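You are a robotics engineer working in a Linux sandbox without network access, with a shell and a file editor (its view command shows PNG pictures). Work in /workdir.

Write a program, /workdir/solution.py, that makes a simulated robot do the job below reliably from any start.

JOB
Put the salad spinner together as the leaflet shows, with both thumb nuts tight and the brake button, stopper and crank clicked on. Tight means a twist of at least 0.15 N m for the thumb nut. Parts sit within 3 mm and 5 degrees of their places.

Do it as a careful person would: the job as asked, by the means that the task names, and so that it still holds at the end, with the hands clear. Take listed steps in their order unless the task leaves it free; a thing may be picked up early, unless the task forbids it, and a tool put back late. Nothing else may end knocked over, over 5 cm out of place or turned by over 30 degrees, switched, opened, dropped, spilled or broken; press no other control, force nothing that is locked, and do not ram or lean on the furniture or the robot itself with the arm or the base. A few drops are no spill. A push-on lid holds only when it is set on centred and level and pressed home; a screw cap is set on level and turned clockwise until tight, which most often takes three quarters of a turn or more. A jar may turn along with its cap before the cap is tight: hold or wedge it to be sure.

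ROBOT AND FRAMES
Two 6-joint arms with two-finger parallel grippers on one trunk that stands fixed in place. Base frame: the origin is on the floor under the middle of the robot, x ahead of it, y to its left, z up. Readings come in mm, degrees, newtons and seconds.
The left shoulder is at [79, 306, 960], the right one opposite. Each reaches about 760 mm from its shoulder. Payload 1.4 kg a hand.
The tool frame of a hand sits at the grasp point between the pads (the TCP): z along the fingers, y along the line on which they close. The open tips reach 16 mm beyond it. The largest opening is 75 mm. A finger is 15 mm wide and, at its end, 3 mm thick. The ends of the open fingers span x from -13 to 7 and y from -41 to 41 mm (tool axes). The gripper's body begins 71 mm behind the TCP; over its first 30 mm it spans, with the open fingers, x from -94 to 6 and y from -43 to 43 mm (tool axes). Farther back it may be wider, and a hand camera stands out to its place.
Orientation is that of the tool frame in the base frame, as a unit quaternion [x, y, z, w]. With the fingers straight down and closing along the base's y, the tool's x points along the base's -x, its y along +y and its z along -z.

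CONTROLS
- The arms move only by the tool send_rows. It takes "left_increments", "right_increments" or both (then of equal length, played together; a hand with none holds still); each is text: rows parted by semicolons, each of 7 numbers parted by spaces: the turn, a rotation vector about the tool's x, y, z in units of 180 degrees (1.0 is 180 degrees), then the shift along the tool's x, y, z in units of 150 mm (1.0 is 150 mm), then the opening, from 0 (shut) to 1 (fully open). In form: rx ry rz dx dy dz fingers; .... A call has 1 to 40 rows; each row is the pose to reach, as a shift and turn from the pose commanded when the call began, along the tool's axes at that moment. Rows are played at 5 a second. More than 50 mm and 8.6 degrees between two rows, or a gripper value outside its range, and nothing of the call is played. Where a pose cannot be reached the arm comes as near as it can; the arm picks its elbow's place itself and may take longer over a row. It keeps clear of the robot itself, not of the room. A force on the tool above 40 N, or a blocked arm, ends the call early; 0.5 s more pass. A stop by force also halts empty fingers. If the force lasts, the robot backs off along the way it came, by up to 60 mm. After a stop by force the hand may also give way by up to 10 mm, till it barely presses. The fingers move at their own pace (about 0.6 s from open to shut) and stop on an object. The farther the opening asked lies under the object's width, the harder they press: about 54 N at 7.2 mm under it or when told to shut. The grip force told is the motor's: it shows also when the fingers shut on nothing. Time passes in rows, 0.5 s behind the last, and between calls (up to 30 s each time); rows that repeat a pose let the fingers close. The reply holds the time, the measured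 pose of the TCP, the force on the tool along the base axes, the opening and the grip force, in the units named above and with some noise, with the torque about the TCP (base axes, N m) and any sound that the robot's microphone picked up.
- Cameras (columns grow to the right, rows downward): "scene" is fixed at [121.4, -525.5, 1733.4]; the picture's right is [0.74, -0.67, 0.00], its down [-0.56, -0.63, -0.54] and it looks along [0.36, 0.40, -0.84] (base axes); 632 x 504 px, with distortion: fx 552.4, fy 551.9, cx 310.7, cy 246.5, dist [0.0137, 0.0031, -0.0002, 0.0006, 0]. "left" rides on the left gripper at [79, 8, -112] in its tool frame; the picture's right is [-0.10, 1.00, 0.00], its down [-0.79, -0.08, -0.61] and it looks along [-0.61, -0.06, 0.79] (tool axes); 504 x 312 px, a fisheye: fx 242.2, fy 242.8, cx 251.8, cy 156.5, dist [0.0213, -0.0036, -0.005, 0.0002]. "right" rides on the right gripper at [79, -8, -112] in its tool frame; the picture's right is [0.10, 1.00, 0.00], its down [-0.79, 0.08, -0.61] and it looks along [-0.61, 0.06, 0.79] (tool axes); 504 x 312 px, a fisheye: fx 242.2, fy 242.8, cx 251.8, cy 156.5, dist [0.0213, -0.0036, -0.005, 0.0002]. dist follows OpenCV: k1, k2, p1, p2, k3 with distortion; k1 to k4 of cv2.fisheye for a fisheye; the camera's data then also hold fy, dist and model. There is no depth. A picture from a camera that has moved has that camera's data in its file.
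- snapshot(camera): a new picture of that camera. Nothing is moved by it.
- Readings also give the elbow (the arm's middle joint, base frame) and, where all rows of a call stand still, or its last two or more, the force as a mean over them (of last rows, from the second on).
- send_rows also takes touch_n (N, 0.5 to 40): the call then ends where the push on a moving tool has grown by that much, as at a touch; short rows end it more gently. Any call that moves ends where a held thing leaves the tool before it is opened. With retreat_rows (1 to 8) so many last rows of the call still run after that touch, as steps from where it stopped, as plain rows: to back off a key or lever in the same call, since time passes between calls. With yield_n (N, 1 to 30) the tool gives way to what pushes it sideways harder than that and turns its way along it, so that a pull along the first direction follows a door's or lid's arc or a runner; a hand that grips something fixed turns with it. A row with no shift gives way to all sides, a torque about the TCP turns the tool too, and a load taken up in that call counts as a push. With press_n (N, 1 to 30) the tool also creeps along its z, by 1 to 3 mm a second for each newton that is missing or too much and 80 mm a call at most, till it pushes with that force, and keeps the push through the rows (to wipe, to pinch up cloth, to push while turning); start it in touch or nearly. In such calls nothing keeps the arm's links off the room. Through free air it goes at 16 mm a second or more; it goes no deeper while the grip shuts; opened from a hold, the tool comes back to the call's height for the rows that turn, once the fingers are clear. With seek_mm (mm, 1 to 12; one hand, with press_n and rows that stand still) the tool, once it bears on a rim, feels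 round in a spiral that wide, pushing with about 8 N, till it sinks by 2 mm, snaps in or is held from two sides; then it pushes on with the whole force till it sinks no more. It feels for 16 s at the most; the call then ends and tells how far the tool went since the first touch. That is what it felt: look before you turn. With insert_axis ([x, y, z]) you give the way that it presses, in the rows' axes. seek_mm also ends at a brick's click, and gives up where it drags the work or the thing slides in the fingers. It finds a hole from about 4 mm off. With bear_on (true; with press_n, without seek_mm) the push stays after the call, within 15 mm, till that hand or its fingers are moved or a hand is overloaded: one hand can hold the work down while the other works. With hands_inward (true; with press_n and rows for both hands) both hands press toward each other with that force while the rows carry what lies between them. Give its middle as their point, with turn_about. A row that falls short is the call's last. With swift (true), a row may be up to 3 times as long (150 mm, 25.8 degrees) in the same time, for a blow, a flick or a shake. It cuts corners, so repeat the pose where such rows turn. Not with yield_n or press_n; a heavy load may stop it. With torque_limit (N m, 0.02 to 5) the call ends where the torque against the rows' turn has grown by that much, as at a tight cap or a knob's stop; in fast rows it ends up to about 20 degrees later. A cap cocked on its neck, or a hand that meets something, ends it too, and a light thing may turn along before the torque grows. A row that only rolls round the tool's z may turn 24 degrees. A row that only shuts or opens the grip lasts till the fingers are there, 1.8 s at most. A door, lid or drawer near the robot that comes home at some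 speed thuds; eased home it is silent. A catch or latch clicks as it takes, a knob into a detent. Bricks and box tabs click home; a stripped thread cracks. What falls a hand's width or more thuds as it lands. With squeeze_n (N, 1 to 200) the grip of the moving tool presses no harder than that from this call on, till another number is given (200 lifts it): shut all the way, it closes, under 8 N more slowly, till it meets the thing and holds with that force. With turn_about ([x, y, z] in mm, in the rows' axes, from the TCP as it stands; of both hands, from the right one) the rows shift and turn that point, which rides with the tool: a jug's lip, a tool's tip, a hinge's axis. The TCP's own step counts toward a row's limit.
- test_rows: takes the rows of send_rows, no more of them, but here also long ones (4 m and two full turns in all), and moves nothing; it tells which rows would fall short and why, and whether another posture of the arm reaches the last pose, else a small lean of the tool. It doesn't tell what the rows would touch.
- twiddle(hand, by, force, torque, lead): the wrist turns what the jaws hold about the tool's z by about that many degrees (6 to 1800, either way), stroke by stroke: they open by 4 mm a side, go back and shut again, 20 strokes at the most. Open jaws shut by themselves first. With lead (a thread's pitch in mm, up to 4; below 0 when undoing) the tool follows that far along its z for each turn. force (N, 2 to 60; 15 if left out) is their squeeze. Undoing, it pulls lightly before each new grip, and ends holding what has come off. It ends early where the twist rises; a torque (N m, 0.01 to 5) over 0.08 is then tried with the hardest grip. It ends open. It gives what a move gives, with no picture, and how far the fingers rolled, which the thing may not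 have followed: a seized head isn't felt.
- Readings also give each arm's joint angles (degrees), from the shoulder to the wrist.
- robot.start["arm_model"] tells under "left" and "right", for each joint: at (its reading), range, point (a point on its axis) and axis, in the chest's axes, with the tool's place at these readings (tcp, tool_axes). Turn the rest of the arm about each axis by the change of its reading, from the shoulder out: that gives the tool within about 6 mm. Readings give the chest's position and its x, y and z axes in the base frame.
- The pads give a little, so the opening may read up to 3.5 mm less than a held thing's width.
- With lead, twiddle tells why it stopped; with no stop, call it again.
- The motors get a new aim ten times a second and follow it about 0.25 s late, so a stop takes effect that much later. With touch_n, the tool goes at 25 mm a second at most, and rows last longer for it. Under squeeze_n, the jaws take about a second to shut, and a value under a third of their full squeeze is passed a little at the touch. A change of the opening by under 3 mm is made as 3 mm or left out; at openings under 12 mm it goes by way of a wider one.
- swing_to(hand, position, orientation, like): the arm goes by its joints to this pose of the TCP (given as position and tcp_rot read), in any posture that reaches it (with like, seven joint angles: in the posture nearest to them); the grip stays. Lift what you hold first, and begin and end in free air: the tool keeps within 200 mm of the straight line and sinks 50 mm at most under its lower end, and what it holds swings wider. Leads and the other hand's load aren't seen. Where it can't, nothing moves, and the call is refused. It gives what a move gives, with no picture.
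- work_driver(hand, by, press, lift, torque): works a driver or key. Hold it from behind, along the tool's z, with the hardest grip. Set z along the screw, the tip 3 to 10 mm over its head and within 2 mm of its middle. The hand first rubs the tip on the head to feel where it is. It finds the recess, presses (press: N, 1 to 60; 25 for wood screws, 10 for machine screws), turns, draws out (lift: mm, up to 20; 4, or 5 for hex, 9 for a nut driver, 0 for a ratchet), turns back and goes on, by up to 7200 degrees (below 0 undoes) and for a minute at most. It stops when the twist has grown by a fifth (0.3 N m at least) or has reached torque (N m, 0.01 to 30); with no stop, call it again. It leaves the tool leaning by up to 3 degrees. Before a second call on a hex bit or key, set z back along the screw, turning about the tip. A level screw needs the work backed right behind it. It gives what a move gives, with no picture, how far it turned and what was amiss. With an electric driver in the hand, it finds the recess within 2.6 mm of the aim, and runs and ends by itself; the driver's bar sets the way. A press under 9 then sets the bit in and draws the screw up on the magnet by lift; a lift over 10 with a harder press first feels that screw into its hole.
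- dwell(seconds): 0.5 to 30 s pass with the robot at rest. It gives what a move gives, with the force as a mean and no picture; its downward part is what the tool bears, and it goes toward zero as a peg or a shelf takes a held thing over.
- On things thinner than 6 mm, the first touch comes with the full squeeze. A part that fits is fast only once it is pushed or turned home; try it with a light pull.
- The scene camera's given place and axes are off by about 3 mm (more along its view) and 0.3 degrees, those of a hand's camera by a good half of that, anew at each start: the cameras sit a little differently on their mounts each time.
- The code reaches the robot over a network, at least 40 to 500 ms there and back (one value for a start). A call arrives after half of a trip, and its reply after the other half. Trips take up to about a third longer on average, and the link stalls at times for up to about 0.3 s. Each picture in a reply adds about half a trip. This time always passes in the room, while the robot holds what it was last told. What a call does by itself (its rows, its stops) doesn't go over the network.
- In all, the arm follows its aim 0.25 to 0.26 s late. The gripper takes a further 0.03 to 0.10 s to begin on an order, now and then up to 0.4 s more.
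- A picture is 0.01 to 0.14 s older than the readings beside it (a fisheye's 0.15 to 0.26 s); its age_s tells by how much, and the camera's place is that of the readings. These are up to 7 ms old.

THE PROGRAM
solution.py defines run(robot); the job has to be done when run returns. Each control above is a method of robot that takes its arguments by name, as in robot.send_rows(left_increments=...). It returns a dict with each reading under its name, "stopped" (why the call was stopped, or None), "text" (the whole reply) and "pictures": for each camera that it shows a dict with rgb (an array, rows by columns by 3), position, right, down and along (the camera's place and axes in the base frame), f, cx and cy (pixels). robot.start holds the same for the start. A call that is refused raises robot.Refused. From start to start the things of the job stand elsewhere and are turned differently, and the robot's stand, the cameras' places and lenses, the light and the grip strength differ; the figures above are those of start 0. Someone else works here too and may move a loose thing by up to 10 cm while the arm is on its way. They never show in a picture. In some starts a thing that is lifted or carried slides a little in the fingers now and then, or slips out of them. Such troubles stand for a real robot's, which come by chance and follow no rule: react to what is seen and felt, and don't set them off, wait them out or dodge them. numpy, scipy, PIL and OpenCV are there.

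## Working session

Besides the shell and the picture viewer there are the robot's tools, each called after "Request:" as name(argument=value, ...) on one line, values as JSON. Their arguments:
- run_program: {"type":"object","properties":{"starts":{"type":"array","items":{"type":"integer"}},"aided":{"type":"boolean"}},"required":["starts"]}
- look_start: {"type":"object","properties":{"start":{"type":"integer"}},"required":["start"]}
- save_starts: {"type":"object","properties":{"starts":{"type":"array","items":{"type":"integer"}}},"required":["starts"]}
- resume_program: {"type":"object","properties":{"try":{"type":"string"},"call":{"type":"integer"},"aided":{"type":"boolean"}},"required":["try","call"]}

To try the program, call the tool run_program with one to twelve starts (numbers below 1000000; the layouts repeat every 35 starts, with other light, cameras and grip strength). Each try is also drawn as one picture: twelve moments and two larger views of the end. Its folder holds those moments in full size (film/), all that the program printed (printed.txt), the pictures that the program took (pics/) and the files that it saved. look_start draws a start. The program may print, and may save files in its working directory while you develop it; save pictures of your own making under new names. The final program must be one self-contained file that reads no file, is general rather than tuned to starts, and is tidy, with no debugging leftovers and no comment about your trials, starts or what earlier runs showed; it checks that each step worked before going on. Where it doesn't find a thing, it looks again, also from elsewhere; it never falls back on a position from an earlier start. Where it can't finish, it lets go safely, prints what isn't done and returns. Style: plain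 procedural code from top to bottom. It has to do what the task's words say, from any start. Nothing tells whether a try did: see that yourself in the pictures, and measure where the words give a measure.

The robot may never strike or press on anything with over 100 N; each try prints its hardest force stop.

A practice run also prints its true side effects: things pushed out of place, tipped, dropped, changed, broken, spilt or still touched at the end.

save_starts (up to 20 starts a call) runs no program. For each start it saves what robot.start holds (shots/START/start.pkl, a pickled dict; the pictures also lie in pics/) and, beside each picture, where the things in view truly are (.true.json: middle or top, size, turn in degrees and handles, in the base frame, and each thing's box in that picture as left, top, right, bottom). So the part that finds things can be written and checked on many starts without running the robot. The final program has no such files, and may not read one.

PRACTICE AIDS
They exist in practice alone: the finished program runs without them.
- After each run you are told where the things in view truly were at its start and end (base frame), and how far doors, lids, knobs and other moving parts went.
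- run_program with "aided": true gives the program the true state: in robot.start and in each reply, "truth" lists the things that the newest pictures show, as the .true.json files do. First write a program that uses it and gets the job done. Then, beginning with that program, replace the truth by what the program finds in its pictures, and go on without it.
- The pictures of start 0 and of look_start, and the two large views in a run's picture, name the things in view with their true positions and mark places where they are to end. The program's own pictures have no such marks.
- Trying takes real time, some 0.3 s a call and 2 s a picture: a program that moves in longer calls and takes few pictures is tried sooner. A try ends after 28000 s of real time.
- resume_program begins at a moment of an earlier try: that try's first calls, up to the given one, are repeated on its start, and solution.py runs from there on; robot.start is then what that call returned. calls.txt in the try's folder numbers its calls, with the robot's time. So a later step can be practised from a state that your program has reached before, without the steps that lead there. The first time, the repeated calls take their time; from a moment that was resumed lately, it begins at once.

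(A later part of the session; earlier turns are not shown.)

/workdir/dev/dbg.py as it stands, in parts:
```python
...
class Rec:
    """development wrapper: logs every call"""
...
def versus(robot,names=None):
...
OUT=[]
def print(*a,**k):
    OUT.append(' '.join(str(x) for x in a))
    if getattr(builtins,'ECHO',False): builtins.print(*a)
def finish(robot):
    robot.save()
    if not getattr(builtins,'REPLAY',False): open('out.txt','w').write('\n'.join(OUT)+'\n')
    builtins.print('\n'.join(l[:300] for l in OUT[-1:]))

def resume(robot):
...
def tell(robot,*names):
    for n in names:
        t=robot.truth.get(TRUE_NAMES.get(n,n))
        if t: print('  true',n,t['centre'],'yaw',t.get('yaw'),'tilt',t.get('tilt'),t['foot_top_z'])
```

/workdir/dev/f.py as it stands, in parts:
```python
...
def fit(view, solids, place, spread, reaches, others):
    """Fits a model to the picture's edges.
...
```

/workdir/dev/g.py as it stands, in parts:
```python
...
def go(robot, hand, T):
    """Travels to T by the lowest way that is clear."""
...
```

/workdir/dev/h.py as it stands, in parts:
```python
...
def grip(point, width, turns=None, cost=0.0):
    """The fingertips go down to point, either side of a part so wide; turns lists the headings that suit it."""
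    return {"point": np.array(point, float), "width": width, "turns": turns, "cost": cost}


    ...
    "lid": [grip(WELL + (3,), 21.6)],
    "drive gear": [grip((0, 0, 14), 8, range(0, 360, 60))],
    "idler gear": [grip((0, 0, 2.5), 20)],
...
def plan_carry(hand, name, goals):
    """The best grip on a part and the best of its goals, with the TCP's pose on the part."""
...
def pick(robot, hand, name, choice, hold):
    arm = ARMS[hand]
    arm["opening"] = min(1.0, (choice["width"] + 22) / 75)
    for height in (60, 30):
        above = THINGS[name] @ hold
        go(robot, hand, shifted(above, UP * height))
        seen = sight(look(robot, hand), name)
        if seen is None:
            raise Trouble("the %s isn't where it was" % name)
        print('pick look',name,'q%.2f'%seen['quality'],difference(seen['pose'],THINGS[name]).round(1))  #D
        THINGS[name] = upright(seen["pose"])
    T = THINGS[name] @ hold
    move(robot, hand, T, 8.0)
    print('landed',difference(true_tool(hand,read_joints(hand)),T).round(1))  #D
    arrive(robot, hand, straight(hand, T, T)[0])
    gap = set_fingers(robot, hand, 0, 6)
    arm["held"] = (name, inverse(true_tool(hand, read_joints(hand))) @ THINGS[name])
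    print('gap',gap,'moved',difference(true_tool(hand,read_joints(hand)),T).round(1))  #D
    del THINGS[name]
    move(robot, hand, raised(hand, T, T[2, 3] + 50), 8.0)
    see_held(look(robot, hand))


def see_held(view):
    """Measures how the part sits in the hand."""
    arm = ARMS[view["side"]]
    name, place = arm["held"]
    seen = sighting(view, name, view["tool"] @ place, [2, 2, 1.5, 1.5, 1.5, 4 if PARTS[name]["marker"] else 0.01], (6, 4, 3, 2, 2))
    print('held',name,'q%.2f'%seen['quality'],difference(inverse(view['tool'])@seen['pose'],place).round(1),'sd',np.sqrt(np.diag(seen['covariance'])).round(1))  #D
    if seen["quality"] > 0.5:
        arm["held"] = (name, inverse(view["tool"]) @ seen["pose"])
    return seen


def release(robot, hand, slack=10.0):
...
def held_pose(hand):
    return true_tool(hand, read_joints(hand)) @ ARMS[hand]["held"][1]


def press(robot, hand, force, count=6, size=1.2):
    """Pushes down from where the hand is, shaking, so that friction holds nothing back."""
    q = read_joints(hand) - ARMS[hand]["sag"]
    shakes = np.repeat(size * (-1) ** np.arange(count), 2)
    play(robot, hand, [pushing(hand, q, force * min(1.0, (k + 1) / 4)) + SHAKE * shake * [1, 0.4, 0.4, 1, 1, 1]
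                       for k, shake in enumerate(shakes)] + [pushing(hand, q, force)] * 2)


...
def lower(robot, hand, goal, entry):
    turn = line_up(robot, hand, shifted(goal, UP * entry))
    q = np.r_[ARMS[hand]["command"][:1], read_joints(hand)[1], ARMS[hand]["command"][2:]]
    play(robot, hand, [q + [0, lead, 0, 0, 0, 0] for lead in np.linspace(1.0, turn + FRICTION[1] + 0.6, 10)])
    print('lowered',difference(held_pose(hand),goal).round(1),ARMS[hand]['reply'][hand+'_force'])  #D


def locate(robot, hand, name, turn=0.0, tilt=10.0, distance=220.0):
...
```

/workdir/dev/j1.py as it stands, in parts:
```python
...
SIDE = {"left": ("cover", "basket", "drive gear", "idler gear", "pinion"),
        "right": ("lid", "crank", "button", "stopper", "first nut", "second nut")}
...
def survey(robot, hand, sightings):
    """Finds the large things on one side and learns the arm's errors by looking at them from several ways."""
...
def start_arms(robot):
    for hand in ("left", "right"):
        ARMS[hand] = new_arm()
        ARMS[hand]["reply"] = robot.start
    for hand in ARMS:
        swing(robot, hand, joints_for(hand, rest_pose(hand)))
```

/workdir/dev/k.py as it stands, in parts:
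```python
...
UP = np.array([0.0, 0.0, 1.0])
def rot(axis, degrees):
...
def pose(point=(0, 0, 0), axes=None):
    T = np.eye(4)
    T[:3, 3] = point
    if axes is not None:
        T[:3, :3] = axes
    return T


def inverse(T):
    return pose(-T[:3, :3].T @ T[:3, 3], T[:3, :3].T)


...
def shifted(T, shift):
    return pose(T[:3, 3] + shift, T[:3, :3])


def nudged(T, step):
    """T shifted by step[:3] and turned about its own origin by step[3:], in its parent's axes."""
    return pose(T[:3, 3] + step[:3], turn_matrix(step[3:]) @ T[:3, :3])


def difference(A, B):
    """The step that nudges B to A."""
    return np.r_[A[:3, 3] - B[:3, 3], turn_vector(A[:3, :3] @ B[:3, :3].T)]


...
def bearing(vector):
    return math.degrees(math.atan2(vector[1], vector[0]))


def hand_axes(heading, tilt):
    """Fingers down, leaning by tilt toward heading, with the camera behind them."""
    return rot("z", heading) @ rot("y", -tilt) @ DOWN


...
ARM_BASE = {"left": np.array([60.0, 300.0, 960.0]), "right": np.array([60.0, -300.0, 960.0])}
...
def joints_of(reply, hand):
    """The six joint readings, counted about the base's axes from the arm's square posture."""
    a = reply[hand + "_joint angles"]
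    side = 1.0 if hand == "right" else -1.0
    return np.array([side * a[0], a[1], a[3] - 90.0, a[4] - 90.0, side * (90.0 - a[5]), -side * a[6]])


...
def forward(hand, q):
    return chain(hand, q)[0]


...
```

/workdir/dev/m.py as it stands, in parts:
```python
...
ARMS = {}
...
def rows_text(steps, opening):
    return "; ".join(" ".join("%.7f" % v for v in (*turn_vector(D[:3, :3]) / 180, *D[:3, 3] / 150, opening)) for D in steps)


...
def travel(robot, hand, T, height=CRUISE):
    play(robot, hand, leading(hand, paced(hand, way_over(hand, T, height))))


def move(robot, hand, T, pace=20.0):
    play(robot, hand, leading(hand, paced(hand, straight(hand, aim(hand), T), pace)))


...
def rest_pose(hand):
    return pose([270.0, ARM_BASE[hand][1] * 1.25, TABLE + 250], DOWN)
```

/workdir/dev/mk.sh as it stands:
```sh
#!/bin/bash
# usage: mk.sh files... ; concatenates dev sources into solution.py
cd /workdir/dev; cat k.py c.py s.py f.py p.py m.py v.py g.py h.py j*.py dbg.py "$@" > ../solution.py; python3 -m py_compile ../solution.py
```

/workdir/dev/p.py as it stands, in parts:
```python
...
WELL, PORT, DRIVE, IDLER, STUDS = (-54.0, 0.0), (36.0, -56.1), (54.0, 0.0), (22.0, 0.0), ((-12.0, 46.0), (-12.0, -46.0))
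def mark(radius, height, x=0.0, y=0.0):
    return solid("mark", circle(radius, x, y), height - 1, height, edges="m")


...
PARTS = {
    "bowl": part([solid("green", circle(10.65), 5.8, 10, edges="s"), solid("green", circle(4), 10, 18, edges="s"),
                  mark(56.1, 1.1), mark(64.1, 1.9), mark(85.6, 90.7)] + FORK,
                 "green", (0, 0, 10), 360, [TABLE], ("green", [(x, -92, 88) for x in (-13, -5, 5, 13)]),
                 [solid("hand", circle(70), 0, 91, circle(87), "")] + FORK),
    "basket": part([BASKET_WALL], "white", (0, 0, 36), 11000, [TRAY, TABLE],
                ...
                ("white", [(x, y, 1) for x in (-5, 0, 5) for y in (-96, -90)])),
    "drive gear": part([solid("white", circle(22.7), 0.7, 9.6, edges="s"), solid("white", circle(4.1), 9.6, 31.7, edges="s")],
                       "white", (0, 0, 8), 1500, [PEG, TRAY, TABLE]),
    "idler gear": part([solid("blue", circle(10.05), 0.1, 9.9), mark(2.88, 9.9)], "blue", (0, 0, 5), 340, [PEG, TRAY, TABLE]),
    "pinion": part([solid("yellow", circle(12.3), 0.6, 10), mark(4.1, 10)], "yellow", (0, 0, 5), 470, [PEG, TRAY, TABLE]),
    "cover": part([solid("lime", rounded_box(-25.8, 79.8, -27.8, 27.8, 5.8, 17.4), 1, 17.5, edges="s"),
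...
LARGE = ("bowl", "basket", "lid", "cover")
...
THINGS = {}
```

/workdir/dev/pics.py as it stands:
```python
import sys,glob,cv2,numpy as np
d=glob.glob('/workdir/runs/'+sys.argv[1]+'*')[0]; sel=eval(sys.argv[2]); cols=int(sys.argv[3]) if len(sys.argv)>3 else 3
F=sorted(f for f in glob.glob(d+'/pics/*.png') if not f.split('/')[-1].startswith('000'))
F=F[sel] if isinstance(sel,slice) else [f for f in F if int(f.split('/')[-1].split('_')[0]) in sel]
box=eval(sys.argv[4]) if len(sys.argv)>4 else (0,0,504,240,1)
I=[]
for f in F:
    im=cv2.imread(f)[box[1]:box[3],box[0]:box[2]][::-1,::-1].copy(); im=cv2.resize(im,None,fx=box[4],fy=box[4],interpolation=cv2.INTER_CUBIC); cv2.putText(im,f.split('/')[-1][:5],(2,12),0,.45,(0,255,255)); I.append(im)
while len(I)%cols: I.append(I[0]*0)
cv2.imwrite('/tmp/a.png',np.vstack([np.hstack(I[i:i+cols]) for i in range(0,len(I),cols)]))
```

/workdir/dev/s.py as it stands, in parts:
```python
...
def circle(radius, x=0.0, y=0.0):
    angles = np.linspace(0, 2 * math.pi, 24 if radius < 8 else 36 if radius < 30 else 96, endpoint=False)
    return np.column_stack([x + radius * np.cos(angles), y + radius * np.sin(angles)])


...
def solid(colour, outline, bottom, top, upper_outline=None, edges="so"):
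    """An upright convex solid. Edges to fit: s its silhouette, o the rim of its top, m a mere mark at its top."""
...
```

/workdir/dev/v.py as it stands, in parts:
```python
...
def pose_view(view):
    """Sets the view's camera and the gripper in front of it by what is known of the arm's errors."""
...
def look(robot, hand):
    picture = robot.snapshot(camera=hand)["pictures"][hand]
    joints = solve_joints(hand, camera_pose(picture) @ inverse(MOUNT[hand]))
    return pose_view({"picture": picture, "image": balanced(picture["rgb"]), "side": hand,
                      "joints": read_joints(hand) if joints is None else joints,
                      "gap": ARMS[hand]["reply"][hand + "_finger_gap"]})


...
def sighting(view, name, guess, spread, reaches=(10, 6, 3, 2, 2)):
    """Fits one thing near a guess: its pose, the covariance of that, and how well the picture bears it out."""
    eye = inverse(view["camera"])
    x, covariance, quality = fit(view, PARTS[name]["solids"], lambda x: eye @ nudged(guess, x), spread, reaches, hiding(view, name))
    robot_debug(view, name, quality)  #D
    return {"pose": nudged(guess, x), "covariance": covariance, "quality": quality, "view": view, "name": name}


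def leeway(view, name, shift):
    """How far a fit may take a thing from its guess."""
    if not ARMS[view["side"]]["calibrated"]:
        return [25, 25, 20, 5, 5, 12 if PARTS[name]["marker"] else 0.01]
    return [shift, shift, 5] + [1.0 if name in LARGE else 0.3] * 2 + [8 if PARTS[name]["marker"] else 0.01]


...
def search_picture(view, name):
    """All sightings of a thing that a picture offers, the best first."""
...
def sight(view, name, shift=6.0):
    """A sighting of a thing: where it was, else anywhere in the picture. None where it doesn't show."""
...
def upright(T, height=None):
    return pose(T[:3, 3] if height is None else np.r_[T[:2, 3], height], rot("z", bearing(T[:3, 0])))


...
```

View /tmp/a.png

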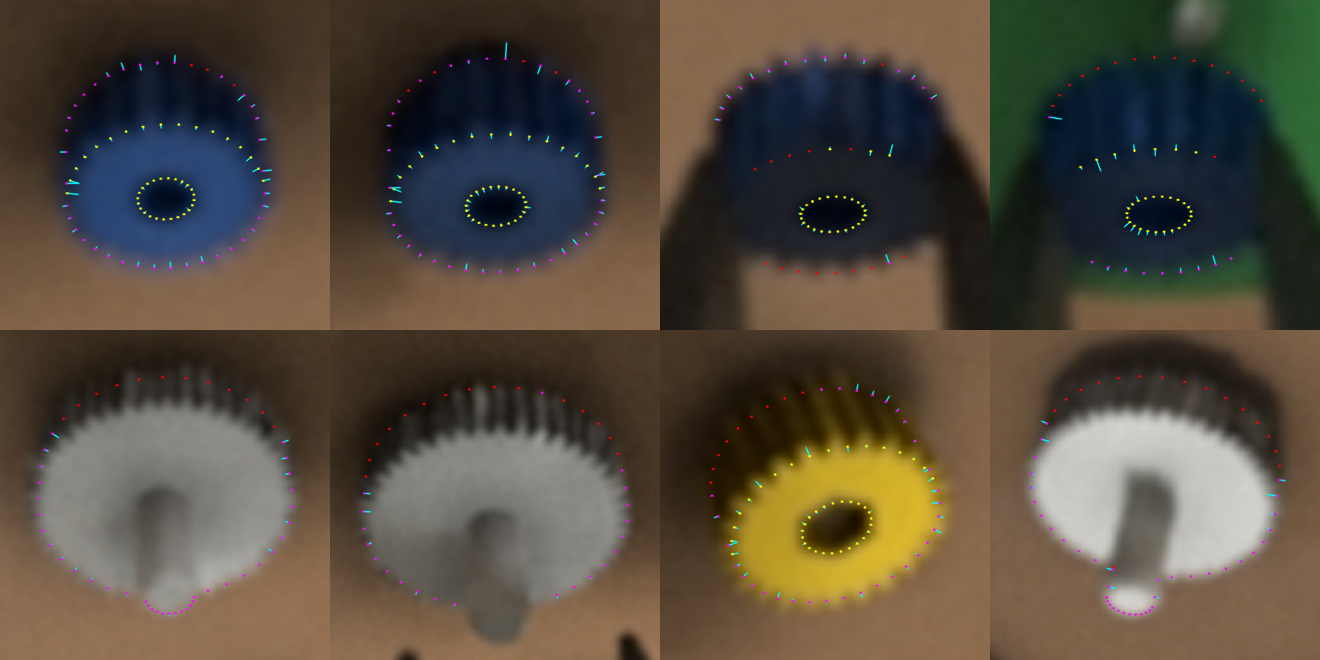

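```bash
cd /workdir/dev; python3 - <<'E'
s=open('p.py').read()
s=s.replace('solid("white", circle(22.7), 0.7, 9.6, edges="s")','solid("white", circle(22.2), 0.3, 10)').replace("circle(4.1), 9.6, 31.7","circle(4.1), 10, 31.7")
s=s.replace('solid("yellow", circle(12.3), 0.6, 10)','solid("yellow", circle(12.0), 0.3, 10)')
open('p.py','w').write(s)
s=open('v.py').read()
s=s.replace('''    return [shift, shift, 5] + [1.0 if name in LARGE else 0.3] * 2 + [8 if PARTS[name]["marker"] else 0.01]''','''    return [shift, shift] + ([4.0, 1.0, 1.0] if name in LARGE else [0.01] * 3) + [8 if PARTS[name]["marker"] else 0.01]''')
open('v.py','w').write(s)
s=open('h.py').read()
s=s.replace('''grip((0, 0, 14), 8''','''grip((0, 0, 16), 8''')
s=s.replace('''    seen = sighting(view, name, view["tool"] @ place, [2, 2, 1.5, 1.5, 1.5, 4 if PARTS[name]["marker"] else 0.01], (6, 4, 3, 2, 2))
''','''    guess, eye = view["tool"] @ place, view["camera"]
    line = guess[:3, 3] - eye[:3, 3]
    across = np.cross(line, UP) / np.linalg.norm(np.cross(line, UP))
    ways = np.column_stack([across, np.cross(across, line) / np.linalg.norm(line), line / np.linalg.norm(line)])
    spread = [2, 2, 2 if name in LARGE else 0.01, 1.5, 1.5, 4 if PARTS[name]["marker"] else 0.01]
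    x, covariance, quality = fit(view, PARTS[name]["solids"], lambda x: inverse(eye) @ nudged(guess, np.r_[ways @ x[:3], x[3:]]), spread, (6, 4, 3, 2, 2), [])
    seen = {"pose": nudged(guess, np.r_[ways @ x[:3], x[3:]]), "quality": quality, "covariance": covariance}
''')
s=s.replace("""difference(inverse(view['tool'])@seen['pose'],place).round(1),'sd',np.sqrt(np.diag(seen['covariance'])).round(1))""","x.round(1))")
s=s.replace('''    for height in (60, 30):
        above = THINGS[name] @ hold
        go(robot, hand, shifted(above, UP * height))
''','''    for height in (50, 25):
        above = THINGS[name] @ hold
        go(robot, hand, shifted(above, UP * height))
        if name == "spring":
            look(robot, hand)
            continue
''')
open('h.py','w').write(s)
s=open('dbg.py').read()
s=s.replace("    builtins.print('\\n'.join(l[:300] for l in OUT[-1:]))","    builtins.print(OUT[-1][-200:])")
open('dbg.py','w').write(s)
E
cat > x.py <<'E'
def put(robot,hand,name,seat,entry,force=5,turns=None,off=(0,0,0),n=2,base='lid',let=True):
    goals=[THINGS[base]@seat@pose(axes=rot('z',t)) for t in (turns if turns is not None else range(0,360,15))]
    choice,hold,goal=plan_carry(hand,name,goals); seat=inverse(THINGS[base])@goal
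    pick(robot,hand,name,choice,hold); tell(robot,name); robot.mark(name+' held')
    for h in (entry+40,entry+14):
        T=shifted(THINGS[base]@seat@inverse(ARMS[hand]['held'][1]),UP*h)
        go(robot,hand,T) if h==entry+40 else move(robot,hand,T)
        v=look(robot,hand)
        if name!='spring': see_held(v)
        s=name!='lid' and sight(v,base); print(base,s and (round(s['quality'],2),difference(s['pose'],THINGS[base]).round(1)))
        if s: THINGS[base]=s['pose']
    goal=shifted(THINGS[base]@seat,off)
    lower(robot,hand,goal,entry)
    look(robot,hand); tell(robot,name)
    for k in range(n):
        press(robot,hand,force); print('pressed',difference(held_pose(hand),goal).round(1),ARMS[hand]['reply'][hand+'_force'],sounds(hand))
    if let: leave(robot,hand,name,goal)
    return goal
def sounds(hand): return [l for l in ARMS[hand]['reply']['text'].split('\n') if 'sound' in l or 'heard' in l or 'click' in l]
def leave(robot,hand,name,goal):
    release(robot,hand)
    v=look(robot,hand); tell(robot,name); s=name!='spring' and sight(v,name); print(s and (s['quality'],difference(s['pose'],goal).round(1)))
    robot.mark(name)
def begin(robot):
        start_arms(robot)
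        sightings = []
        views = survey(robot, "right", sightings) + survey(robot, "left", sightings)
        for view in views:
            pose_view(view)
        for hand in SIDE:
            for name in SIDE[hand]:
                if name not in LARGE:
                    found=[(s['quality'],s['pose']) for v in views if v['side']==hand for s in search_picture(v,name) if all(np.linalg.norm((s['pose']-T)[:2,3])>20 for T in THINGS.values())]
                    if found: THINGS[name]=upright(max(found,key=lambda f:f[0])[1])
        t=robot.truth['brake spring']; THINGS['spring']=pose(t['centre'][:2]+t['foot_top_z'][:1])
        versus(robot); robot.mark('survey')
E
cat > r2.py <<'E'
def run(robot):
    robot = Rec(robot)
    try:
        begin(robot)
        hand='left'; locate(robot,hand,'bowl',0,5,240)
        put(robot,hand,'basket',pose((0,0,10)),14,base='bowl'); travel(robot,hand,rest_pose(hand))
        hand='right'; locate(robot,hand,'bowl',0,5,240)
        put(robot,hand,'lid',pose((0,0,95)),14,turns=[0],base='bowl'); travel(robot,hand,rest_pose(hand))
        hand='left'; locate(robot,hand,'lid',0,10,220)
        put(robot,hand,'idler gear',pose(IDLER+(0.5,)),10)
        put(robot,hand,'drive gear',pose(DRIVE+(0.5,)),10)
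        THINGS['pinion']=THINGS['pinion']@pose(axes=rot('z',bearing(THINGS['cover'][:3,0])))
        tell(robot,'basket')
        put(robot,hand,'pinion',pose((0,0,0.5)),10,turns=robot.truth['spinner basket']['yaw']-bearing(THINGS['lid'][:3,0])+np.arange(0,360,60),n=3); tell(robot,'basket','idler gear','drive gear')
        put(robot,hand,'cover',pose((0,0,0)),20,turns=[0],n=4); travel(robot,hand,rest_pose(hand))
        robot.mark('left done')
    except Exception:
        print(traceback.format_exc()[-700:])
    finish(robot)
E
sed -i 's/"drive gear": \[grip((0, 0, 16), 8, range(0, 360, 60))\]/"drive gear": [grip((0, 0, 16), 8)]/' h.py
./mk.sh x.py r2.py
```

```text
(no output)
```

Request:
run_program(starts=[33,9], aided=true)

```text
start 33: the program ran to its end; ended at 523 s after 225 calls; force stops 0; side effects: none; picture: runs/019_start33/film.png
truly, at the start (base frame, mm): spinner bowl middle [386.0, -59.0, 790.0], turned -95.0 degrees; spinner basket middle [460.0, 267.0, 792.0], turned -91.0 degrees; spinner lid middle [449.0, -284.0, 758.0], turned -85.0 degrees; yellow pinion middle [335.0, 304.0, 755.0], turned -91.0 degrees; blue idler gear middle [334.0, 234.0, 755.0], turned -91.0 degrees; white drive gear middle [332.0, 149.0, 766.0], turned -91.0 degrees; gear cover middle [458.0, 125.0, 753.0], turned -91.0 degrees; brake spring middle [257.0, -209.0, 753.0], turned -109.0 degrees; thumb nut middle [445.0, -431.0, 758.0], turned -85.0 degrees; thumb nut middle [387.0, -435.0, 758.0], turned -85.0 degrees; crank wheel middle [518.0, -424.0, 761.0], turned -85.0 degrees; brake button middle [325.0, -345.0, 754.0], turned -85.0 degrees; rinse stopper middle [330.0, -402.0, 754.0], turned -85.0 degrees; second spinner tray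 middle [425.0, -332.0, 747.0], turned -85.0 degrees; first spinner tray middle [413.0, 208.0, 748.0], turned -91.0 degrees
truly, at the end (base frame, mm): spinner bowl middle [453.0, -68.0, 790.0], turned -95.0 degrees; spinner basket middle [459.0, -68.0, 798.0], turned -122.0 degrees; spinner lid middle [452.0, -67.0, 838.0], turned -95.0 degrees; white drive gear middle [453.0, -121.0, 850.0], turned -114.0 degrees; gear cover middle [456.0, -94.0, 843.0], turned -95.0 degrees; brake spring middle [257.0, -209.0, 753.0], turned -109.0 degrees; thumb nut middle [445.0, -431.0, 758.0], turned -85.0 degrees; thumb nut middle [387.0, -435.0, 758.0], turned -85.0 degrees; crank wheel middle [518.0, -424.0, 761.0], turned -85.0 degrees; brake button middle [325.0, -345.0, 754.0], turned -85.0 degrees; rinse stopper middle [330.0, -402.0, 754.0], turned -85.0 degrees; second spinner tray middle [425.0, -332.0, 747.0], turned -85.0 degrees; first spinner tray middle [414.0, 208.0, 748.0], turned -91.0 degrees; green napkin middle [571.0, 508.0, 757.0], its own corners [[652.0, 569.0, 741.0], [596.0, 468.0, 741.0], [578.0, 362.0, 741.0], [459.0, 589.0, 741.0]], 40% lying open
== left done call 225 t 523.2

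start 9: the program ran to its end; ended at 530 s after 224 calls; force stops 1, the hardest at 40 N; side effects: spinner cover is still touched; picture: runs/019_start9/film.png
truly, at the start (base frame, mm): spinner bowl middle [402.0, -107.0, 790.0], turned -85.0 degrees; spinner basket middle [442.0, 225.0, 792.0], turned -92.0 degrees; spinner lid middle [416.0, -380.0, 758.0], turned -86.0 degrees; yellow pinion middle [317.0, 265.0, 755.0], turned -92.0 degrees; blue idler gear middle [315.0, 195.0, 755.0], turned -92.0 degrees; white drive gear middle [311.0, 110.0, 766.0], turned -92.0 degrees; gear cover middle [436.0, 83.0, 753.0], turned -92.0 degrees; brake spring middle [439.0, -225.0, 753.0], turned -116.0 degrees; thumb nut middle [410.0, -527.0, 758.0], turned -86.0 degrees; thumb nut middle [353.0, -531.0, 758.0], turned -86.0 degrees; crank wheel middle [483.0, -521.0, 761.0], turned -86.0 degrees; brake button middle [292.0, -440.0, 754.0], turned -86.0 degrees; rinse stopper middle [296.0, -497.0, 754.0], turned -86.0 degrees; second spinner tray middle [391.0, -428.0, 747.0], turned -86.0 degrees; first spinner tray middle [394.0, 167.0, 748.0], turned -92.0 degrees
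truly, at the end (base frame, mm): spinner bowl middle [402.0, -107.0, 790.0], turned -85.0 degrees; spinner basket middle [408.0, -107.0, 798.0], turned -131.0 degrees; spinner lid middle [402.0, -108.0, 838.0], turned -85.0 degrees; yellow pinion middle [319.0, 264.0, 755.0], turned -92.0 degrees; blue idler gear middle [410.0, -129.0, 839.0], turned -154.0 degrees; white drive gear middle [388.0, -154.0, 850.0], turned -104.0 degrees; gear cover middle [441.0, -132.0, 854.0], turned -82.0 degrees; brake spring middle [439.0, -225.0, 753.0], turned -116.0 degrees; thumb nut middle [410.0, -527.0, 758.0], turned -86.0 degrees; thumb nut middle [353.0, -531.0, 758.0], turned -86.0 degrees; crank wheel middle [483.0, -521.0, 761.0], turned -86.0 degrees; brake button middle [292.0, -440.0, 754.0], turned -86.0 degrees; rinse stopper middle [296.0, -497.0, 754.0], turned -86.0 degrees; salad spinner leaflet middle [717.0, -145.0, 873.0], turned -86.0 degrees; second spinner tray middle [391.0, -428.0, 747.0], turned -86.0 degrees; first spinner tray middle [396.0, 166.0, 748.0], turned -92.0 degrees
ath>.Trouble: the left arm was stopped: stopped in row 4 (left hand): the force on the tool passed its limit at 40 N (the readings are from after the stop); the commanded pose is now the measured one
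```

```bash
cd /workdir/dev; grep -v "arrive\|  off\|landed" ../runs/019_start33/out.txt | cut -c1-150
```

```text
vs truth: bowl [0.7 0.6 0. ] y0.6; lid [-0.4 -0.7  0. ] y-0.5; basket [-0.9  1.1  0. ]; cover [-0.7  0.3  0. ] y0.2; drive gear [-0.6  1.4  0. ]; idle
== survey call 44 t 76.4
locate bowl q0.79 [-0.4 -1.2  0.9 -0.4  0.4 -0.1]
plan basket cost 2.4 q [ -5.  26.  22. -71.   1.  -1.] [-43.  56. -33. -47.   2.   2.] tilt 24
pick look basket q0.86 [ 0.7 -0.7 -1.4 -0.1 -0.3 -0. ]
pick look basket q0.83 [ 0.  -1.   0.1 -0.  -0.5  0. ]
gap 20.9 moved [-0.9  0.8 -0.2 -0.   0.1  0.1]
held basket q0.75 [-1.4  0.7  0.2  0.2 -0.3 -0. ]
  true basket [459.0, 267.0, 837.0] yaw -91.0 tilt 1 [789.0, 885.0]
== basket held call 55 t 99.9
held basket q0.53 [-0.  -0.1 -0.2 -0.1  0.1 -0. ]
bowl (0.92, array([ 2.7,  0.5, -0.4, -0.4,  0.3,  0.5]))
held basket q0.45 [ 0.   0.1  0.1 -0.1  0.1  0. ]
bowl (0.82, array([-1.6, -1.1,  0.5, -0.3, -0.1, -0.2]))
lowered [-2.7  2.   8.2  0.5  0.6 -0. ] [-0.5, 1.2, -0.2]
  true basket [459.0, -67.0, 806.0] yaw -121.0 tilt 1 [758.0, 855.0]
pressed [-1.7  1.4  3.   0.2  0.4  0.1] [0.6, -0.7, 0.1] []
pressed [-1.8  1.5 -0.5  0.2  0.4  0.1] [-0.2, 0.1, 1.0] []
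  true basket [460.0, -68.0, 798.0] yaw -121.0 tilt 0 [750.0, 845.0]
(0.7700534759358288, array([-1.8, -0. ,  0.2,  0. , -0.2,  0.1]))
== basket call 75 t 153.5
locate bowl q0.63 [-0.3  0.5 -0.3 -0.   0.4 -0.9]
plan lid cost 1.2 q [ 10.  34.  19. -70.   4.  13.] [ 36.  48. -25. -39.  -5. -21.] tilt 16
pick look lid q0.82 [-0.1  2.8  0.2  0.   0.   0. ]
pick look lid q0.81 [-0.4  0.3  0.   0.1  0.  -0. ]
gap 20.4 moved [ 0.3  0.6 -0.   0.   0.  -0.1]
held lid q0.78 [-0.5  0.2 -0.7  0.1  0.1  0.1]
  true lid [444.0, -284.0, 802.0] yaw -85.0 tilt 1 [786.0, 817.0]
== lid held call 89 t 189.1
held lid q0.75 [-0.1  0.   0.2 -0.  -0.2  0.2]
bowl False
held lid q0.76 [ 0.  -0.  -0.  -0.   0.  -0.1]
bowl False
lowered [-1.8 -0.1  8.2 -0.3  0.7 -0.1] [-1.9, -0.3, -0.2]
  true lid [453.0, -69.0, 844.0] yaw -95.0 tilt 1 [828.0, 861.0]
pressed [-2.1  0.8  3.5 -0.1  0.7  0. ] [-1.6, -1.2, 0.4] []
pressed [-2.1  1.4  2.7 -0.1  0.7 -0. ] [-1.5, -1.9, 1.1] []
  true lid [453.0, -68.0, 838.0] yaw -95.0 tilt 0 [824.0, 852.0]
(0.7766700924974309, array([-0.4,  1.4,  2.7,  0.4, -0. ,  0.1]))
== lid call 109 t 240.9
locate lid q0.75 [ 1.5 -0.7 -3.9 -0.3  0.3  0.9]
plan idler gear cost 11.2 q [ -14.   11.   64. -106.    1.   -1.] [-40.  60. -46. -33. -24. -49.] tilt 32
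pick look idler gear q0.89 [ 0.9 -0.7 -0.   0.   0.   0. ]
pick look idler gear q0.89 [-0.1 -0.2  0.  -0.   0.  -0. ]
gap 17.3 moved [-0.1 -0.3  0.2 -0.1 -0.1 -0.2]
held idler gear q0.82 [-0.1  0.4  0.   0.3  0.7  0. ]
  true idler gear [334.0, 234.0, 806.0] yaw -91.0 tilt 0 [801.0, 811.0]
== idler gear held call 123 t 277.6
held idler gear q0.84 [ 0.  -0.1  0.   1.2 -0.1  0. ]
lid (0.83, array([ 0.4, -1.2, -0.5, -0.2,  0.4, -0.1]))
held idler gear q0.81 [ 0.3 -0.  -0.   0.4 -0.3 -0. ]
lid (0.81, array([ 0.5,  0.1,  1.3, -0.3, -0.1,  0.1]))
lowered [-1.7  0.3  5.2  0.4  0.4 -0.1] [-0.7, 0.5, 0.9]
  true idler gear [458.0, -90.0, 846.0] yaw -173.0 tilt 5 [840.0, 852.0]
pressed [-2.   2.3 -1.1  0.9  0.4 -0.1] [1.2, -1.2, 1.2] []
pressed [-2.1  2.2 -1.8  0.9  0.3 -0.1] [1.9, -1.9, 6.0] []
  true idler gear [458.0, -89.0, 839.0] yaw -173.0 tilt 0 [834.0, 844.0]
(0.7954964931709118, array([-2.3,  0.3, -0.7,  0.6, -0.2, -0.1]))
== idler gear call 143 t 331.7
plan drive gear cost 5.5 q [-29.  13.  56. -99.   1.  -1.] [-46.  55. -39. -47.  -1.  -2.] tilt 32
pick look drive gear q0.74 [ 2.4 -1.7 -0.  -0.  -0.   0. ]
pick look drive gear q0.66 [-0.2  0.2 -0.  -0.  -0.  -0. ]
gap 8.4 moved [ 1.  -0.5  0.5  0.  -0.2 -0.1]
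held drive gear q0.50 [-0.9  0.4  0.  -0.4  0.3 -0. ]
  true drive gear [332.0, 149.0, 816.0] yaw -92.0 tilt 0 [800.0, 832.0]
== drive gear held call 154 t 358.8
held drive gear q0.57 [ 1.  -0.2  0.   0.3  0.3 -0. ]
lid (0.79, array([-1.7,  2.5, -0.4,  0.3,  0.5, -0.3]))
held drive gear q0.49 [-0.3 -0.2 -0.   0.4 -0.5 -0. ]
lid (0.88, array([-0. , -0.2,  0.4, -0.3, -0.4,  0.5]))
lowered [-1.   0.5  7.6  0.1  0.2 -0.1] [-1.4, 1.9, 2.1]
  true drive gear [454.0, -119.0, 860.0] yaw -112.0 tilt 1 [843.0, 876.0]
pressed [-1.4 -1.1  0.7 -0.1  0.2 -0. ] [-0.1, -0.6, 1.1] []
pressed [-1.9 -1.7 -2.4 -0.1  0.3 -0. ] [-0.3, -0.4, 3.0] []
  true drive gear [454.0, -121.0, 850.0] yaw -113.0 tilt 0 [834.0, 866.0]
(0.6388888888888888, array([-1.5, -1.9, -1.3,  0.5, -0.3,  0. ]))
== drive gear call 168 t 386.9
  true basket [459.0, -68.0, 798.0] yaw -121.0 tilt 0 [750.0, 845.0]
plan pinion cost 14.1 q [   1.   10.   66. -106.   -0.   -2.] [-38.  54. -36. -38. -25. -50.] tilt 32
pick look pinion q0.83 [ 0.6 -0.9 -0.   0.   0.   0. ]
pick look pinion q0.79 [ 0.3 -0.6 -0.   0.   0.   0. ]
gap 18.7 moved [ 0.4  0.2 -0.3  0.1 -0.1  0.1]
held pinion q0.77 [-0.6  0.   0.  -0.1  0.7 -0. ]
  true pinion [335.0, 304.0, 807.0] yaw -91.0 tilt 0 [802.0, 812.0]
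== pinion held call 177 t 405.3
held pinion q0.85 [ 0.1 -0.  -0.   0.3  0.3 -0. ]
lid (0.9, array([ 0.3, -0.1, -1.3, -0.1,  0.1, -0.6]))
held pinion q0.66 [-0.1  0.  -0.  -1.   0.1  0. ]
lid (0.85, array([-0.4, -0.3,  0.4,  0. ,  0.1, -0.2]))
lowered [-0.8  1.   5.2  0.3  0.3 -0.1] [-0.4, 0.4, 0.5]
  true pinion [458.0, -67.0, 845.0] yaw 178.0 tilt 0 [840.0, 850.0]
pressed [-0.2  2.2 -1.2  0.5  0.2 -0. ] [-0.5, -0.3, 1.8] []
pressed [-0.7  1.6 -1.5  0.4  0.2 -0.1] [0.8, -0.3, 5.5] []
pressed [-1.2  1.2 -1.5  0.4  0.2 -0.2] [1.0, 0.2, 4.6] []
  true pinion [459.0, -68.0, 839.0] yaw 179.0 tilt 0 [834.0, 844.0]
(0.7502145002144998, array([-0.6, -1.6, -0.5,  0.6, -0.5, -0.2]))
== pinion call 195 t 449.7
  true basket [459.0, -68.0, 798.0] yaw -122.0 tilt 0 [750.0, 845.0]
  true idler gear [457.0, -89.0, 839.0] yaw -173.0 tilt 0 [834.0, 844.0]
  true drive gear [454.0, -121.0, 850.0] yaw -113.0 tilt 0 [834.0, 866.0]
plan cover cost 10.4 q [-13.  44.   8. -60. -38. -76.] [-37.  54. -33. -44. -33. -51.] tilt 40
pick look cover q0.94 [-0.3 -1.2 -0.4 -0.5  0.4 -0.3]
pick look cover q0.93 [ 0.1  0.8  0.1 -0.6  0.2  0.1]
gap 55.0 moved [-0.   0.7  0.1  0.2  0.   0.2]
held cover q0.88 [-0.3 -0.1 -0.1 -0.5  0.2  0.1]
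  true cover [456.0, 125.0, 798.0] yaw -91.0 tilt 0 [788.0, 807.0]
== cover held call 204 t 466.6
held cover q0.89 [-0.  -0.1 -0.1 -0.  -0.1  0.2]
lid (0.9, array([ 0.7,  0.6, -0.2,  0.3, -0. ,  0.3]))
held cover q0.89 [-0.  -0.   0.1 -0.1 -0.1  0.2]
lid (0.82, array([-0.4, -0.5, -0.3, -0.3, -0.1,  0.1]))
lowered [-1.6  0.6 16.3  0.5  0.3 -0.2] [-0.9, 0.2, -0.5]
  true cover [456.0, -94.0, 859.0] yaw -95.0 tilt 1 [849.0, 869.0]
pressed [-1.7  1.4 11.1  0.7  0.1 -0.2] [2.2, -1.3, 0.7] []
pressed [-1.7  1.8  3.3  1.2 -0.  -0.2] [0.1, -0.8, 1.3] []
pressed [-1.7  1.7  1.2  1.3  0.  -0.2] [-0.9, 1.1, 2.2] []
pressed [-1.8  0.8  1.1  1.1 -0.1 -0.2] [0.6, -0.4, 3.8] []
  true cover [456.0, -94.0, 843.0] yaw -95.0 tilt 0 [834.0, 852.0]
(0.660014806838067, array([-2.4, -0.6,  1.2,  0. ,  0. , -0.9]))
== cover call 224 t 518.1
== left done call 225 t 523.2
```

```bash
cd /workdir/dev; grep -v "arrive\|  off\|landed" ../runs/019_start9/out.txt | sed -n '/== lid call/,/== pinion held/p' | cut -c1-150; ls ../runs/019_start9/pics | wc -l;  python3 pics.py 019_start9 "slice(44,59)" 5 "(152,30,352,190,1.5)"
```

```text
== lid call 109 t 241.2
locate lid q0.73 [-0.4 -0.3 -0.8 -0.3  0.2 -0.3]
plan idler gear cost 5.5 q [-24.  10.  60. -96.   2.   2.] [-50.  57. -42. -39.  -9. -24.] tilt 24
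pick look idler gear q0.84 [ 0.6 -1.3  0.   0.   0.  -0. ]
pick look idler gear q0.85 [-0.  -0.2  0.   0.  -0.  -0. ]
gap 17.4 moved [ 0.6  0.7  0.7  0.1 -0.1  0.1]
held idler gear q0.73 [-0.9 -0.6  0.   0.   0.4 -0. ]
  true idler gear [314.0, 196.0, 804.0] yaw -92.0 tilt 0 [799.0, 809.0]
== idler gear held call 123 t 277.7
held idler gear q0.77 [-0.1 -0.1 -0.   0.1 -0.1  0. ]
lid (0.78, array([ 1. , -0.5,  1.5, -0.5,  0.1,  0.1]))
held idler gear q0.71 [ 0.2  0.1 -0.   0.1  0.3  0. ]
lid (0.81, array([-0.8,  0.8, -1. ,  0.3,  0. , -0. ]))
lowered [ 0.9 -0.1  7.1  0.2 -0.3  0.1] [-2.4, 2.2, 0.7]
  true idler gear [413.0, -126.0, 849.0] yaw -148.0 tilt 4 [843.0, 854.0]
pressed [-2.3  0.8 -1.3  0.5  0.6 -0.1] [-2.5, 3.2, -0.5] []
pressed [-2.5  0.2 -2.7  0.5  0.6 -0.2] [0.7, -1.3, 4.0] []
  true idler gear [410.0, -127.0, 839.0] yaw -148.0 tilt 0 [834.0, 844.0]
(0.7482993197278911, array([-3.7,  2.3, -1.5,  0.2, -0.1, -0.2]))
== idler gear call 144 t 336.8
plan drive gear cost 4.6 q [ -39.   11.   58. -102.    3.    3.] [-54.  52. -35. -52.   5.   7.] tilt 32
pick look drive gear q0.71 [ 2.2  0.1 -0.  -0.   0.  -0. ]
pick look drive gear q0.64 [ 0.1 -0.3 -0.  -0.   0.   0. ]
gap 8.3 moved [ 2.5 -2.9 -0.  -0.3 -0.1 -0.1]
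held drive gear q0.54 [ 0.2 -0.1 -0.  -1.5  0.2  0. ]
  true drive gear [308.0, 114.0, 817.0] yaw -96.0 tilt 1 [800.0, 833.0]
== drive gear held call 155 t 363.4
held drive gear q0.45 [ 0.7  0.1 -0.  -0.3  0.1  0. ]
lid (0.8, array([-0.8, -1. ,  6.2, -0.6, -0.3,  0.5]))
held drive gear q0.45 [ 1.5 -0.7 -0.   0.1 -0.5  0. ]
lid (0.91, array([-2. ,  1.4, -6. ,  0.5,  0.3, -0.1]))
lowered [ 0.4 -0.4  6.5  0.2  0.1 -0. ] [-1.4, 2.7, 0.7]
  true drive gear [411.0, -159.0, 860.0] yaw -107.0 tilt 1 [843.0, 877.0]
pressed [-3.3  3.4  6.2  1.   0.9 -0.2] [0.6, -0.6, 5.0] []
pressed [-4.9  4.9  6.2  1.2  1.1 -0.4] [-0.7, -0.6, 5.9] []
  true drive gear [395.0, -156.0, 855.0] yaw -109.0 tilt 17 [832.0, 878.0]
None
== drive gear call 174 t 414.0
  true basket [408.0, -106.0, 798.0] yaw -131.0 tilt 0 [750.0, 845.0]
plan pinion cost 12.9 q [ -9.   7.  63. -96.   4.   7.] [-48.  55. -40. -33. -18. -50.] tilt 24
pick look pinion q0.80 [ 1.3  0.8 -0.   0.   0.  -0. ]
pick look pinion q0.76 [ 0.3 -0.5 -0.   0.   0.   0. ]
gap 0.0 moved [-4.8  1.2 19.2  0.3  0.8 -0. ]
held pinion q0.00 [ 0.  -0.1 -0.   0.  -0.   0. ]
  true pinion [318.0, 266.0, 755.0] yaw -92.0 tilt 0 [750.0, 760.0]
== pinion held call 185 t 429.1
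132
```

View /tmp/a.png

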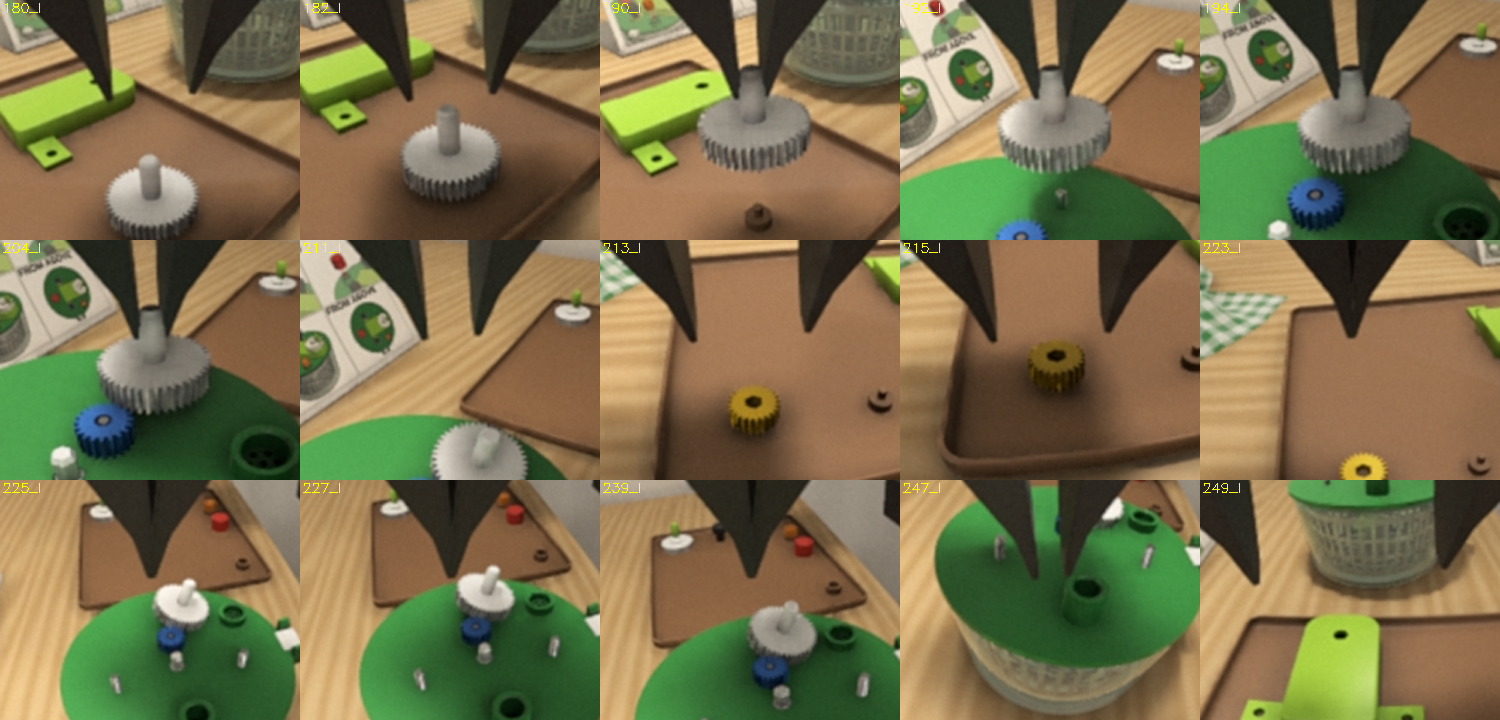

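```bash
cd /workdir/dev; grep -A12 "plan pinion\|plan drive" ../runs/019_start9/out.txt | grep "arrive\|landed"; cat > rep.py <<'E'
from sol import *
d=glob.glob('/workdir/runs/'+sys.argv[1]+'*')[0]; L=pickle.load(open(d+'/log.pkl','rb')); f=L[0].get('first',0)
for i in range(int(sys.argv[2])-f,min(len(L),int(sys.argv[3])+1-f)):
    e=L[i]; r=e['reply']; n=e.get('note',{})
    if e['name']=='snapshot': continue
    h=n.get('hand') or e['args'].get('hand') or ('left' if 'left_increments' in e['args'] else 'right')
    extra=[l for l in r['text'].split('\n') if not l.startswith(('left_','right_','time','chest'))]
    print(i+f,e['name'][:5],'q',joints_of(r,h).round(1),'q-cmd',(joints_of(r,h)-n['cmd']).round(1) if 'cmd' in n else '','p',r[h+'_position'],'F',r[h+'_force'],'M',r[h+'_ft_torque'],'gap',r[h+'_finger_gap'],*extra)
E
python3 rep.py 019_start9 177 184
```

```text
landed [-4.5  0.4 -2.6  0.4  0.8 -0.5]
  arrive [ 3.7 -2.3  1.4]
  arrive [-1.1  1.2 -1.6]
  arrive [ 3.3 -2.1  0.3]
landed [-4.6  0.9 19.6  0.4  0.8 -0.1]
  arrive [-3.6  0.8 19.2]
  arrive [-3.7  0.8 19. ]
  arrive [-3.7  0.8 19. ]
177 send_ q [ -9.1   1.5  61.7 -87.8   4.4   6.9] q-cmd [-0.   0.4  0.6  0.   0.2  0. ] p [309.7, 268.1, 796.0] F [0.6, 0.2, -1.0] M [0.01, 0.0, 0.0] gap 43.4 left joints allow a turn about the tool's z of: [130.0, -120.0]
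179 send_ q [ -9.3   2.   61.7 -88.6   4.5   6.9] q-cmd [-0.1 -5.7 -1.4  7.8  0.2 -0.1] p [310.6, 266.8, 794.1] F [-0.1, -1.0, 0.5] M [0.02, 0.06, 0.01] gap 43.4 left hand out of reach, approached as far as the arm can: row 2 (row 2: the arm would meet the robot's body; short by 5.0 mm and 0.0 degrees) left joints allow a turn about the tool's z of: [130.0, -120.0]
180 send_ q [ -9.3   2.   61.8 -88.7   4.5   6.9] q-cmd [-0.1 -5.5 -0.7  7.7  0.2 -0.1] p [310.5, 266.9, 794.1] F [-0.2, 0.8, 1.1] M [-0.03, 0.02, 0.02] gap 43.4 left hand out of reach, approached as far as the arm can: row 1 (row 1: the arm would meet the robot's body; short by 5.0 mm and 1.0 degrees) left joints allow a turn about the tool's z of: [130.0, -120.0]
181 send_ q [ -9.3   2.1  61.8 -88.7   4.5   6.9] q-cmd [-0.1 -8.8 -1.5 10.   0.3 -0.1] p [310.4, 266.9, 794.0] F [0.9, 0.1, 1.2] M [0.03, 0.08, 0.0] gap 43.4 left hand out of reach, approached as far as the arm can: row 1 (row 1: the arm would meet the robot's body; short by 25.0 mm and 3.0 degrees) left joints allow a turn about the tool's z of: [130.0, -120.0]
182 send_ q [ -9.3   2.1  61.8 -88.7   4.5   6.9] q-cmd [ -0.2 -12.2  -2.2  12.3   0.3  -0.1] p [310.4, 266.9, 794.0] F [-0.3, -0.6, 1.2] M [0.01, 0.0, 0.02] gap 43.4 left hand out of reach, approached as far as the arm can: row 1 (row 1: the arm would meet the robot's body; short by 25.0 mm and 3.0 degrees) left joints allow a turn about the tool's z of: [130.0, -120.0]
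183 send_ q [ -9.2   2.1  61.8 -88.7   4.5   6.9] q-cmd [ -0.1 -12.2  -2.2  12.3   0.3  -0.1] p [310.4, 267.0, 793.9] F [-0.2, 0.1, -0.1] M [0.02, 0.04, -0.02] gap 0.0 left joints allow a turn about the tool's z of: [130.0, -120.0]
184 send_ q [ -8.8 -11.7  53.7 -69.7   4.5   6.4] q-cmd [ 0.4 -7.4 -4.6  9.9  0.2 -0.6] p [320.0, 267.7, 866.5] F [0.3, 0.5, -0.1] M [0.02, -0.05, -0.01] gap 0.0 left joints allow a turn about the tool's z of: [130.0, -120.0]
```

```bash
cd /workdir/dev; cat > r2.py <<'E'
def run(robot):
    import re
    robot = Rec(robot)
    try:
        start_arms(robot); R=[]
        for hand,sg in (('left',1),('right',-1)):
          O=inverse(forward(hand,ARMS[hand]['command']))
          for b in (-70,-45,-20,0,25,50) if hand=='left' else (-45,0,25):
            for z in (755,830,920):
                out=[]
                for tilt,roll in ((0,0),(16,0),(32,0),(40,0),(16,60),(16,-60),(0,90),(0,-90)):
                    rs=np.arange(400,90,-10); P=[pose(np.r_[ARM_BASE[hand][:2],z]+r*rot('z',b*sg)[:,0],hand_axes((b+roll)*sg,tilt)) for r in rs]
                    t=robot.test_rows(**{hand+'_increments':rows_text([O@T for T in P],1)})['text']
                    m=re.search(r'[rR]ows? (\d+)',t); k=int(m.group(1))-1 if m else len(rs)-1
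                    out.append('%d%s'%(rs[k],'' if 'body' in t[:150] else '*')); R.append((hand,P[k],t))
                print(hand[0],b,z,' '.join(out))
        print(R[0][2]); print(R[2][2]); pickle.dump(R,open('limits.pkl','wb'))
    except Exception:
        print(traceback.format_exc()[-700:])
    finish(robot)
E
./mk.sh r2.py
```

```text
(no output)
```

Request:
run_program(starts=[9], aided=true)

```text
start 9: the program ran to its end; ended at 14 s after 218 calls; force stops 0; side effects: none; picture: runs/020_start9/film.png
truly, at the start (base frame, mm): spinner bowl middle [402.0, -107.0, 790.0], turned -85.0 degrees; spinner basket middle [442.0, 225.0, 792.0], turned -92.0 degrees; spinner lid middle [416.0, -380.0, 758.0], turned -86.0 degrees; yellow pinion middle [317.0, 265.0, 755.0], turned -92.0 degrees; blue idler gear middle [315.0, 195.0, 755.0], turned -92.0 degrees; white drive gear middle [311.0, 110.0, 766.0], turned -92.0 degrees; gear cover middle [436.0, 83.0, 753.0], turned -92.0 degrees; brake spring middle [439.0, -225.0, 753.0], turned -116.0 degrees; thumb nut middle [410.0, -527.0, 758.0], turned -86.0 degrees; thumb nut middle [353.0, -531.0, 758.0], turned -86.0 degrees; crank wheel middle [483.0, -521.0, 761.0], turned -86.0 degrees; brake button middle [292.0, -440.0, 754.0], turned -86.0 degrees; rinse stopper middle [296.0, -497.0, 754.0], turned -86.0 degrees; second spinner tray middle [391.0, -428.0, 747.0], turned -86.0 degrees; first spinner tray middle [394.0, 167.0, 748.0], turned -92.0 degrees
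truly, at the end (base frame, mm): spinner bowl middle [402.0, -107.0, 790.0], turned -85.0 degrees; spinner basket middle [442.0, 225.0, 792.0], turned -92.0 degrees; spinner lid middle [416.0, -380.0, 758.0], turned -86.0 degrees; yellow pinion middle [317.0, 265.0, 755.0], turned -92.0 degrees; blue idler gear middle [315.0, 195.0, 755.0], turned -92.0 degrees; white drive gear middle [311.0, 110.0, 766.0], turned -92.0 degrees; gear cover middle [436.0, 83.0, 753.0], turned -92.0 degrees; brake spring middle [439.0, -225.0, 753.0], turned -116.0 degrees; thumb nut middle [410.0, -527.0, 758.0], turned -86.0 degrees; thumb nut middle [353.0, -531.0, 758.0], turned -86.0 degrees; crank wheel middle [483.0, -521.0, 761.0], turned -86.0 degrees; brake button middle [292.0, -440.0, 754.0], turned -86.0 degrees; rinse stopper middle [296.0, -497.0, 754.0], turned -86.0 degrees; second spinner tray middle [391.0, -428.0, 747.0], turned -86.0 degrees; first spinner tray middle [394.0, 167.0, 748.0], turned -92.0 degrees; green napkin middle [571.0, 458.0, 757.0], its own corners [[652.0, 519.0, 741.0], [596.0, 418.0, 741.0], [578.0, 312.0, 741.0], [459.0, 539.0, 741.0]], 40% lying open
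4, 15, 16, 17, 18, 19, 20, 21, 22, 23, 24, 25, 26, 27, 28, 29, 30, 31 (row 1: the arm would meet the robot's body; short by 146.0 mm and 22.0 degrees; no clear posture reaches the last pose from here)
```

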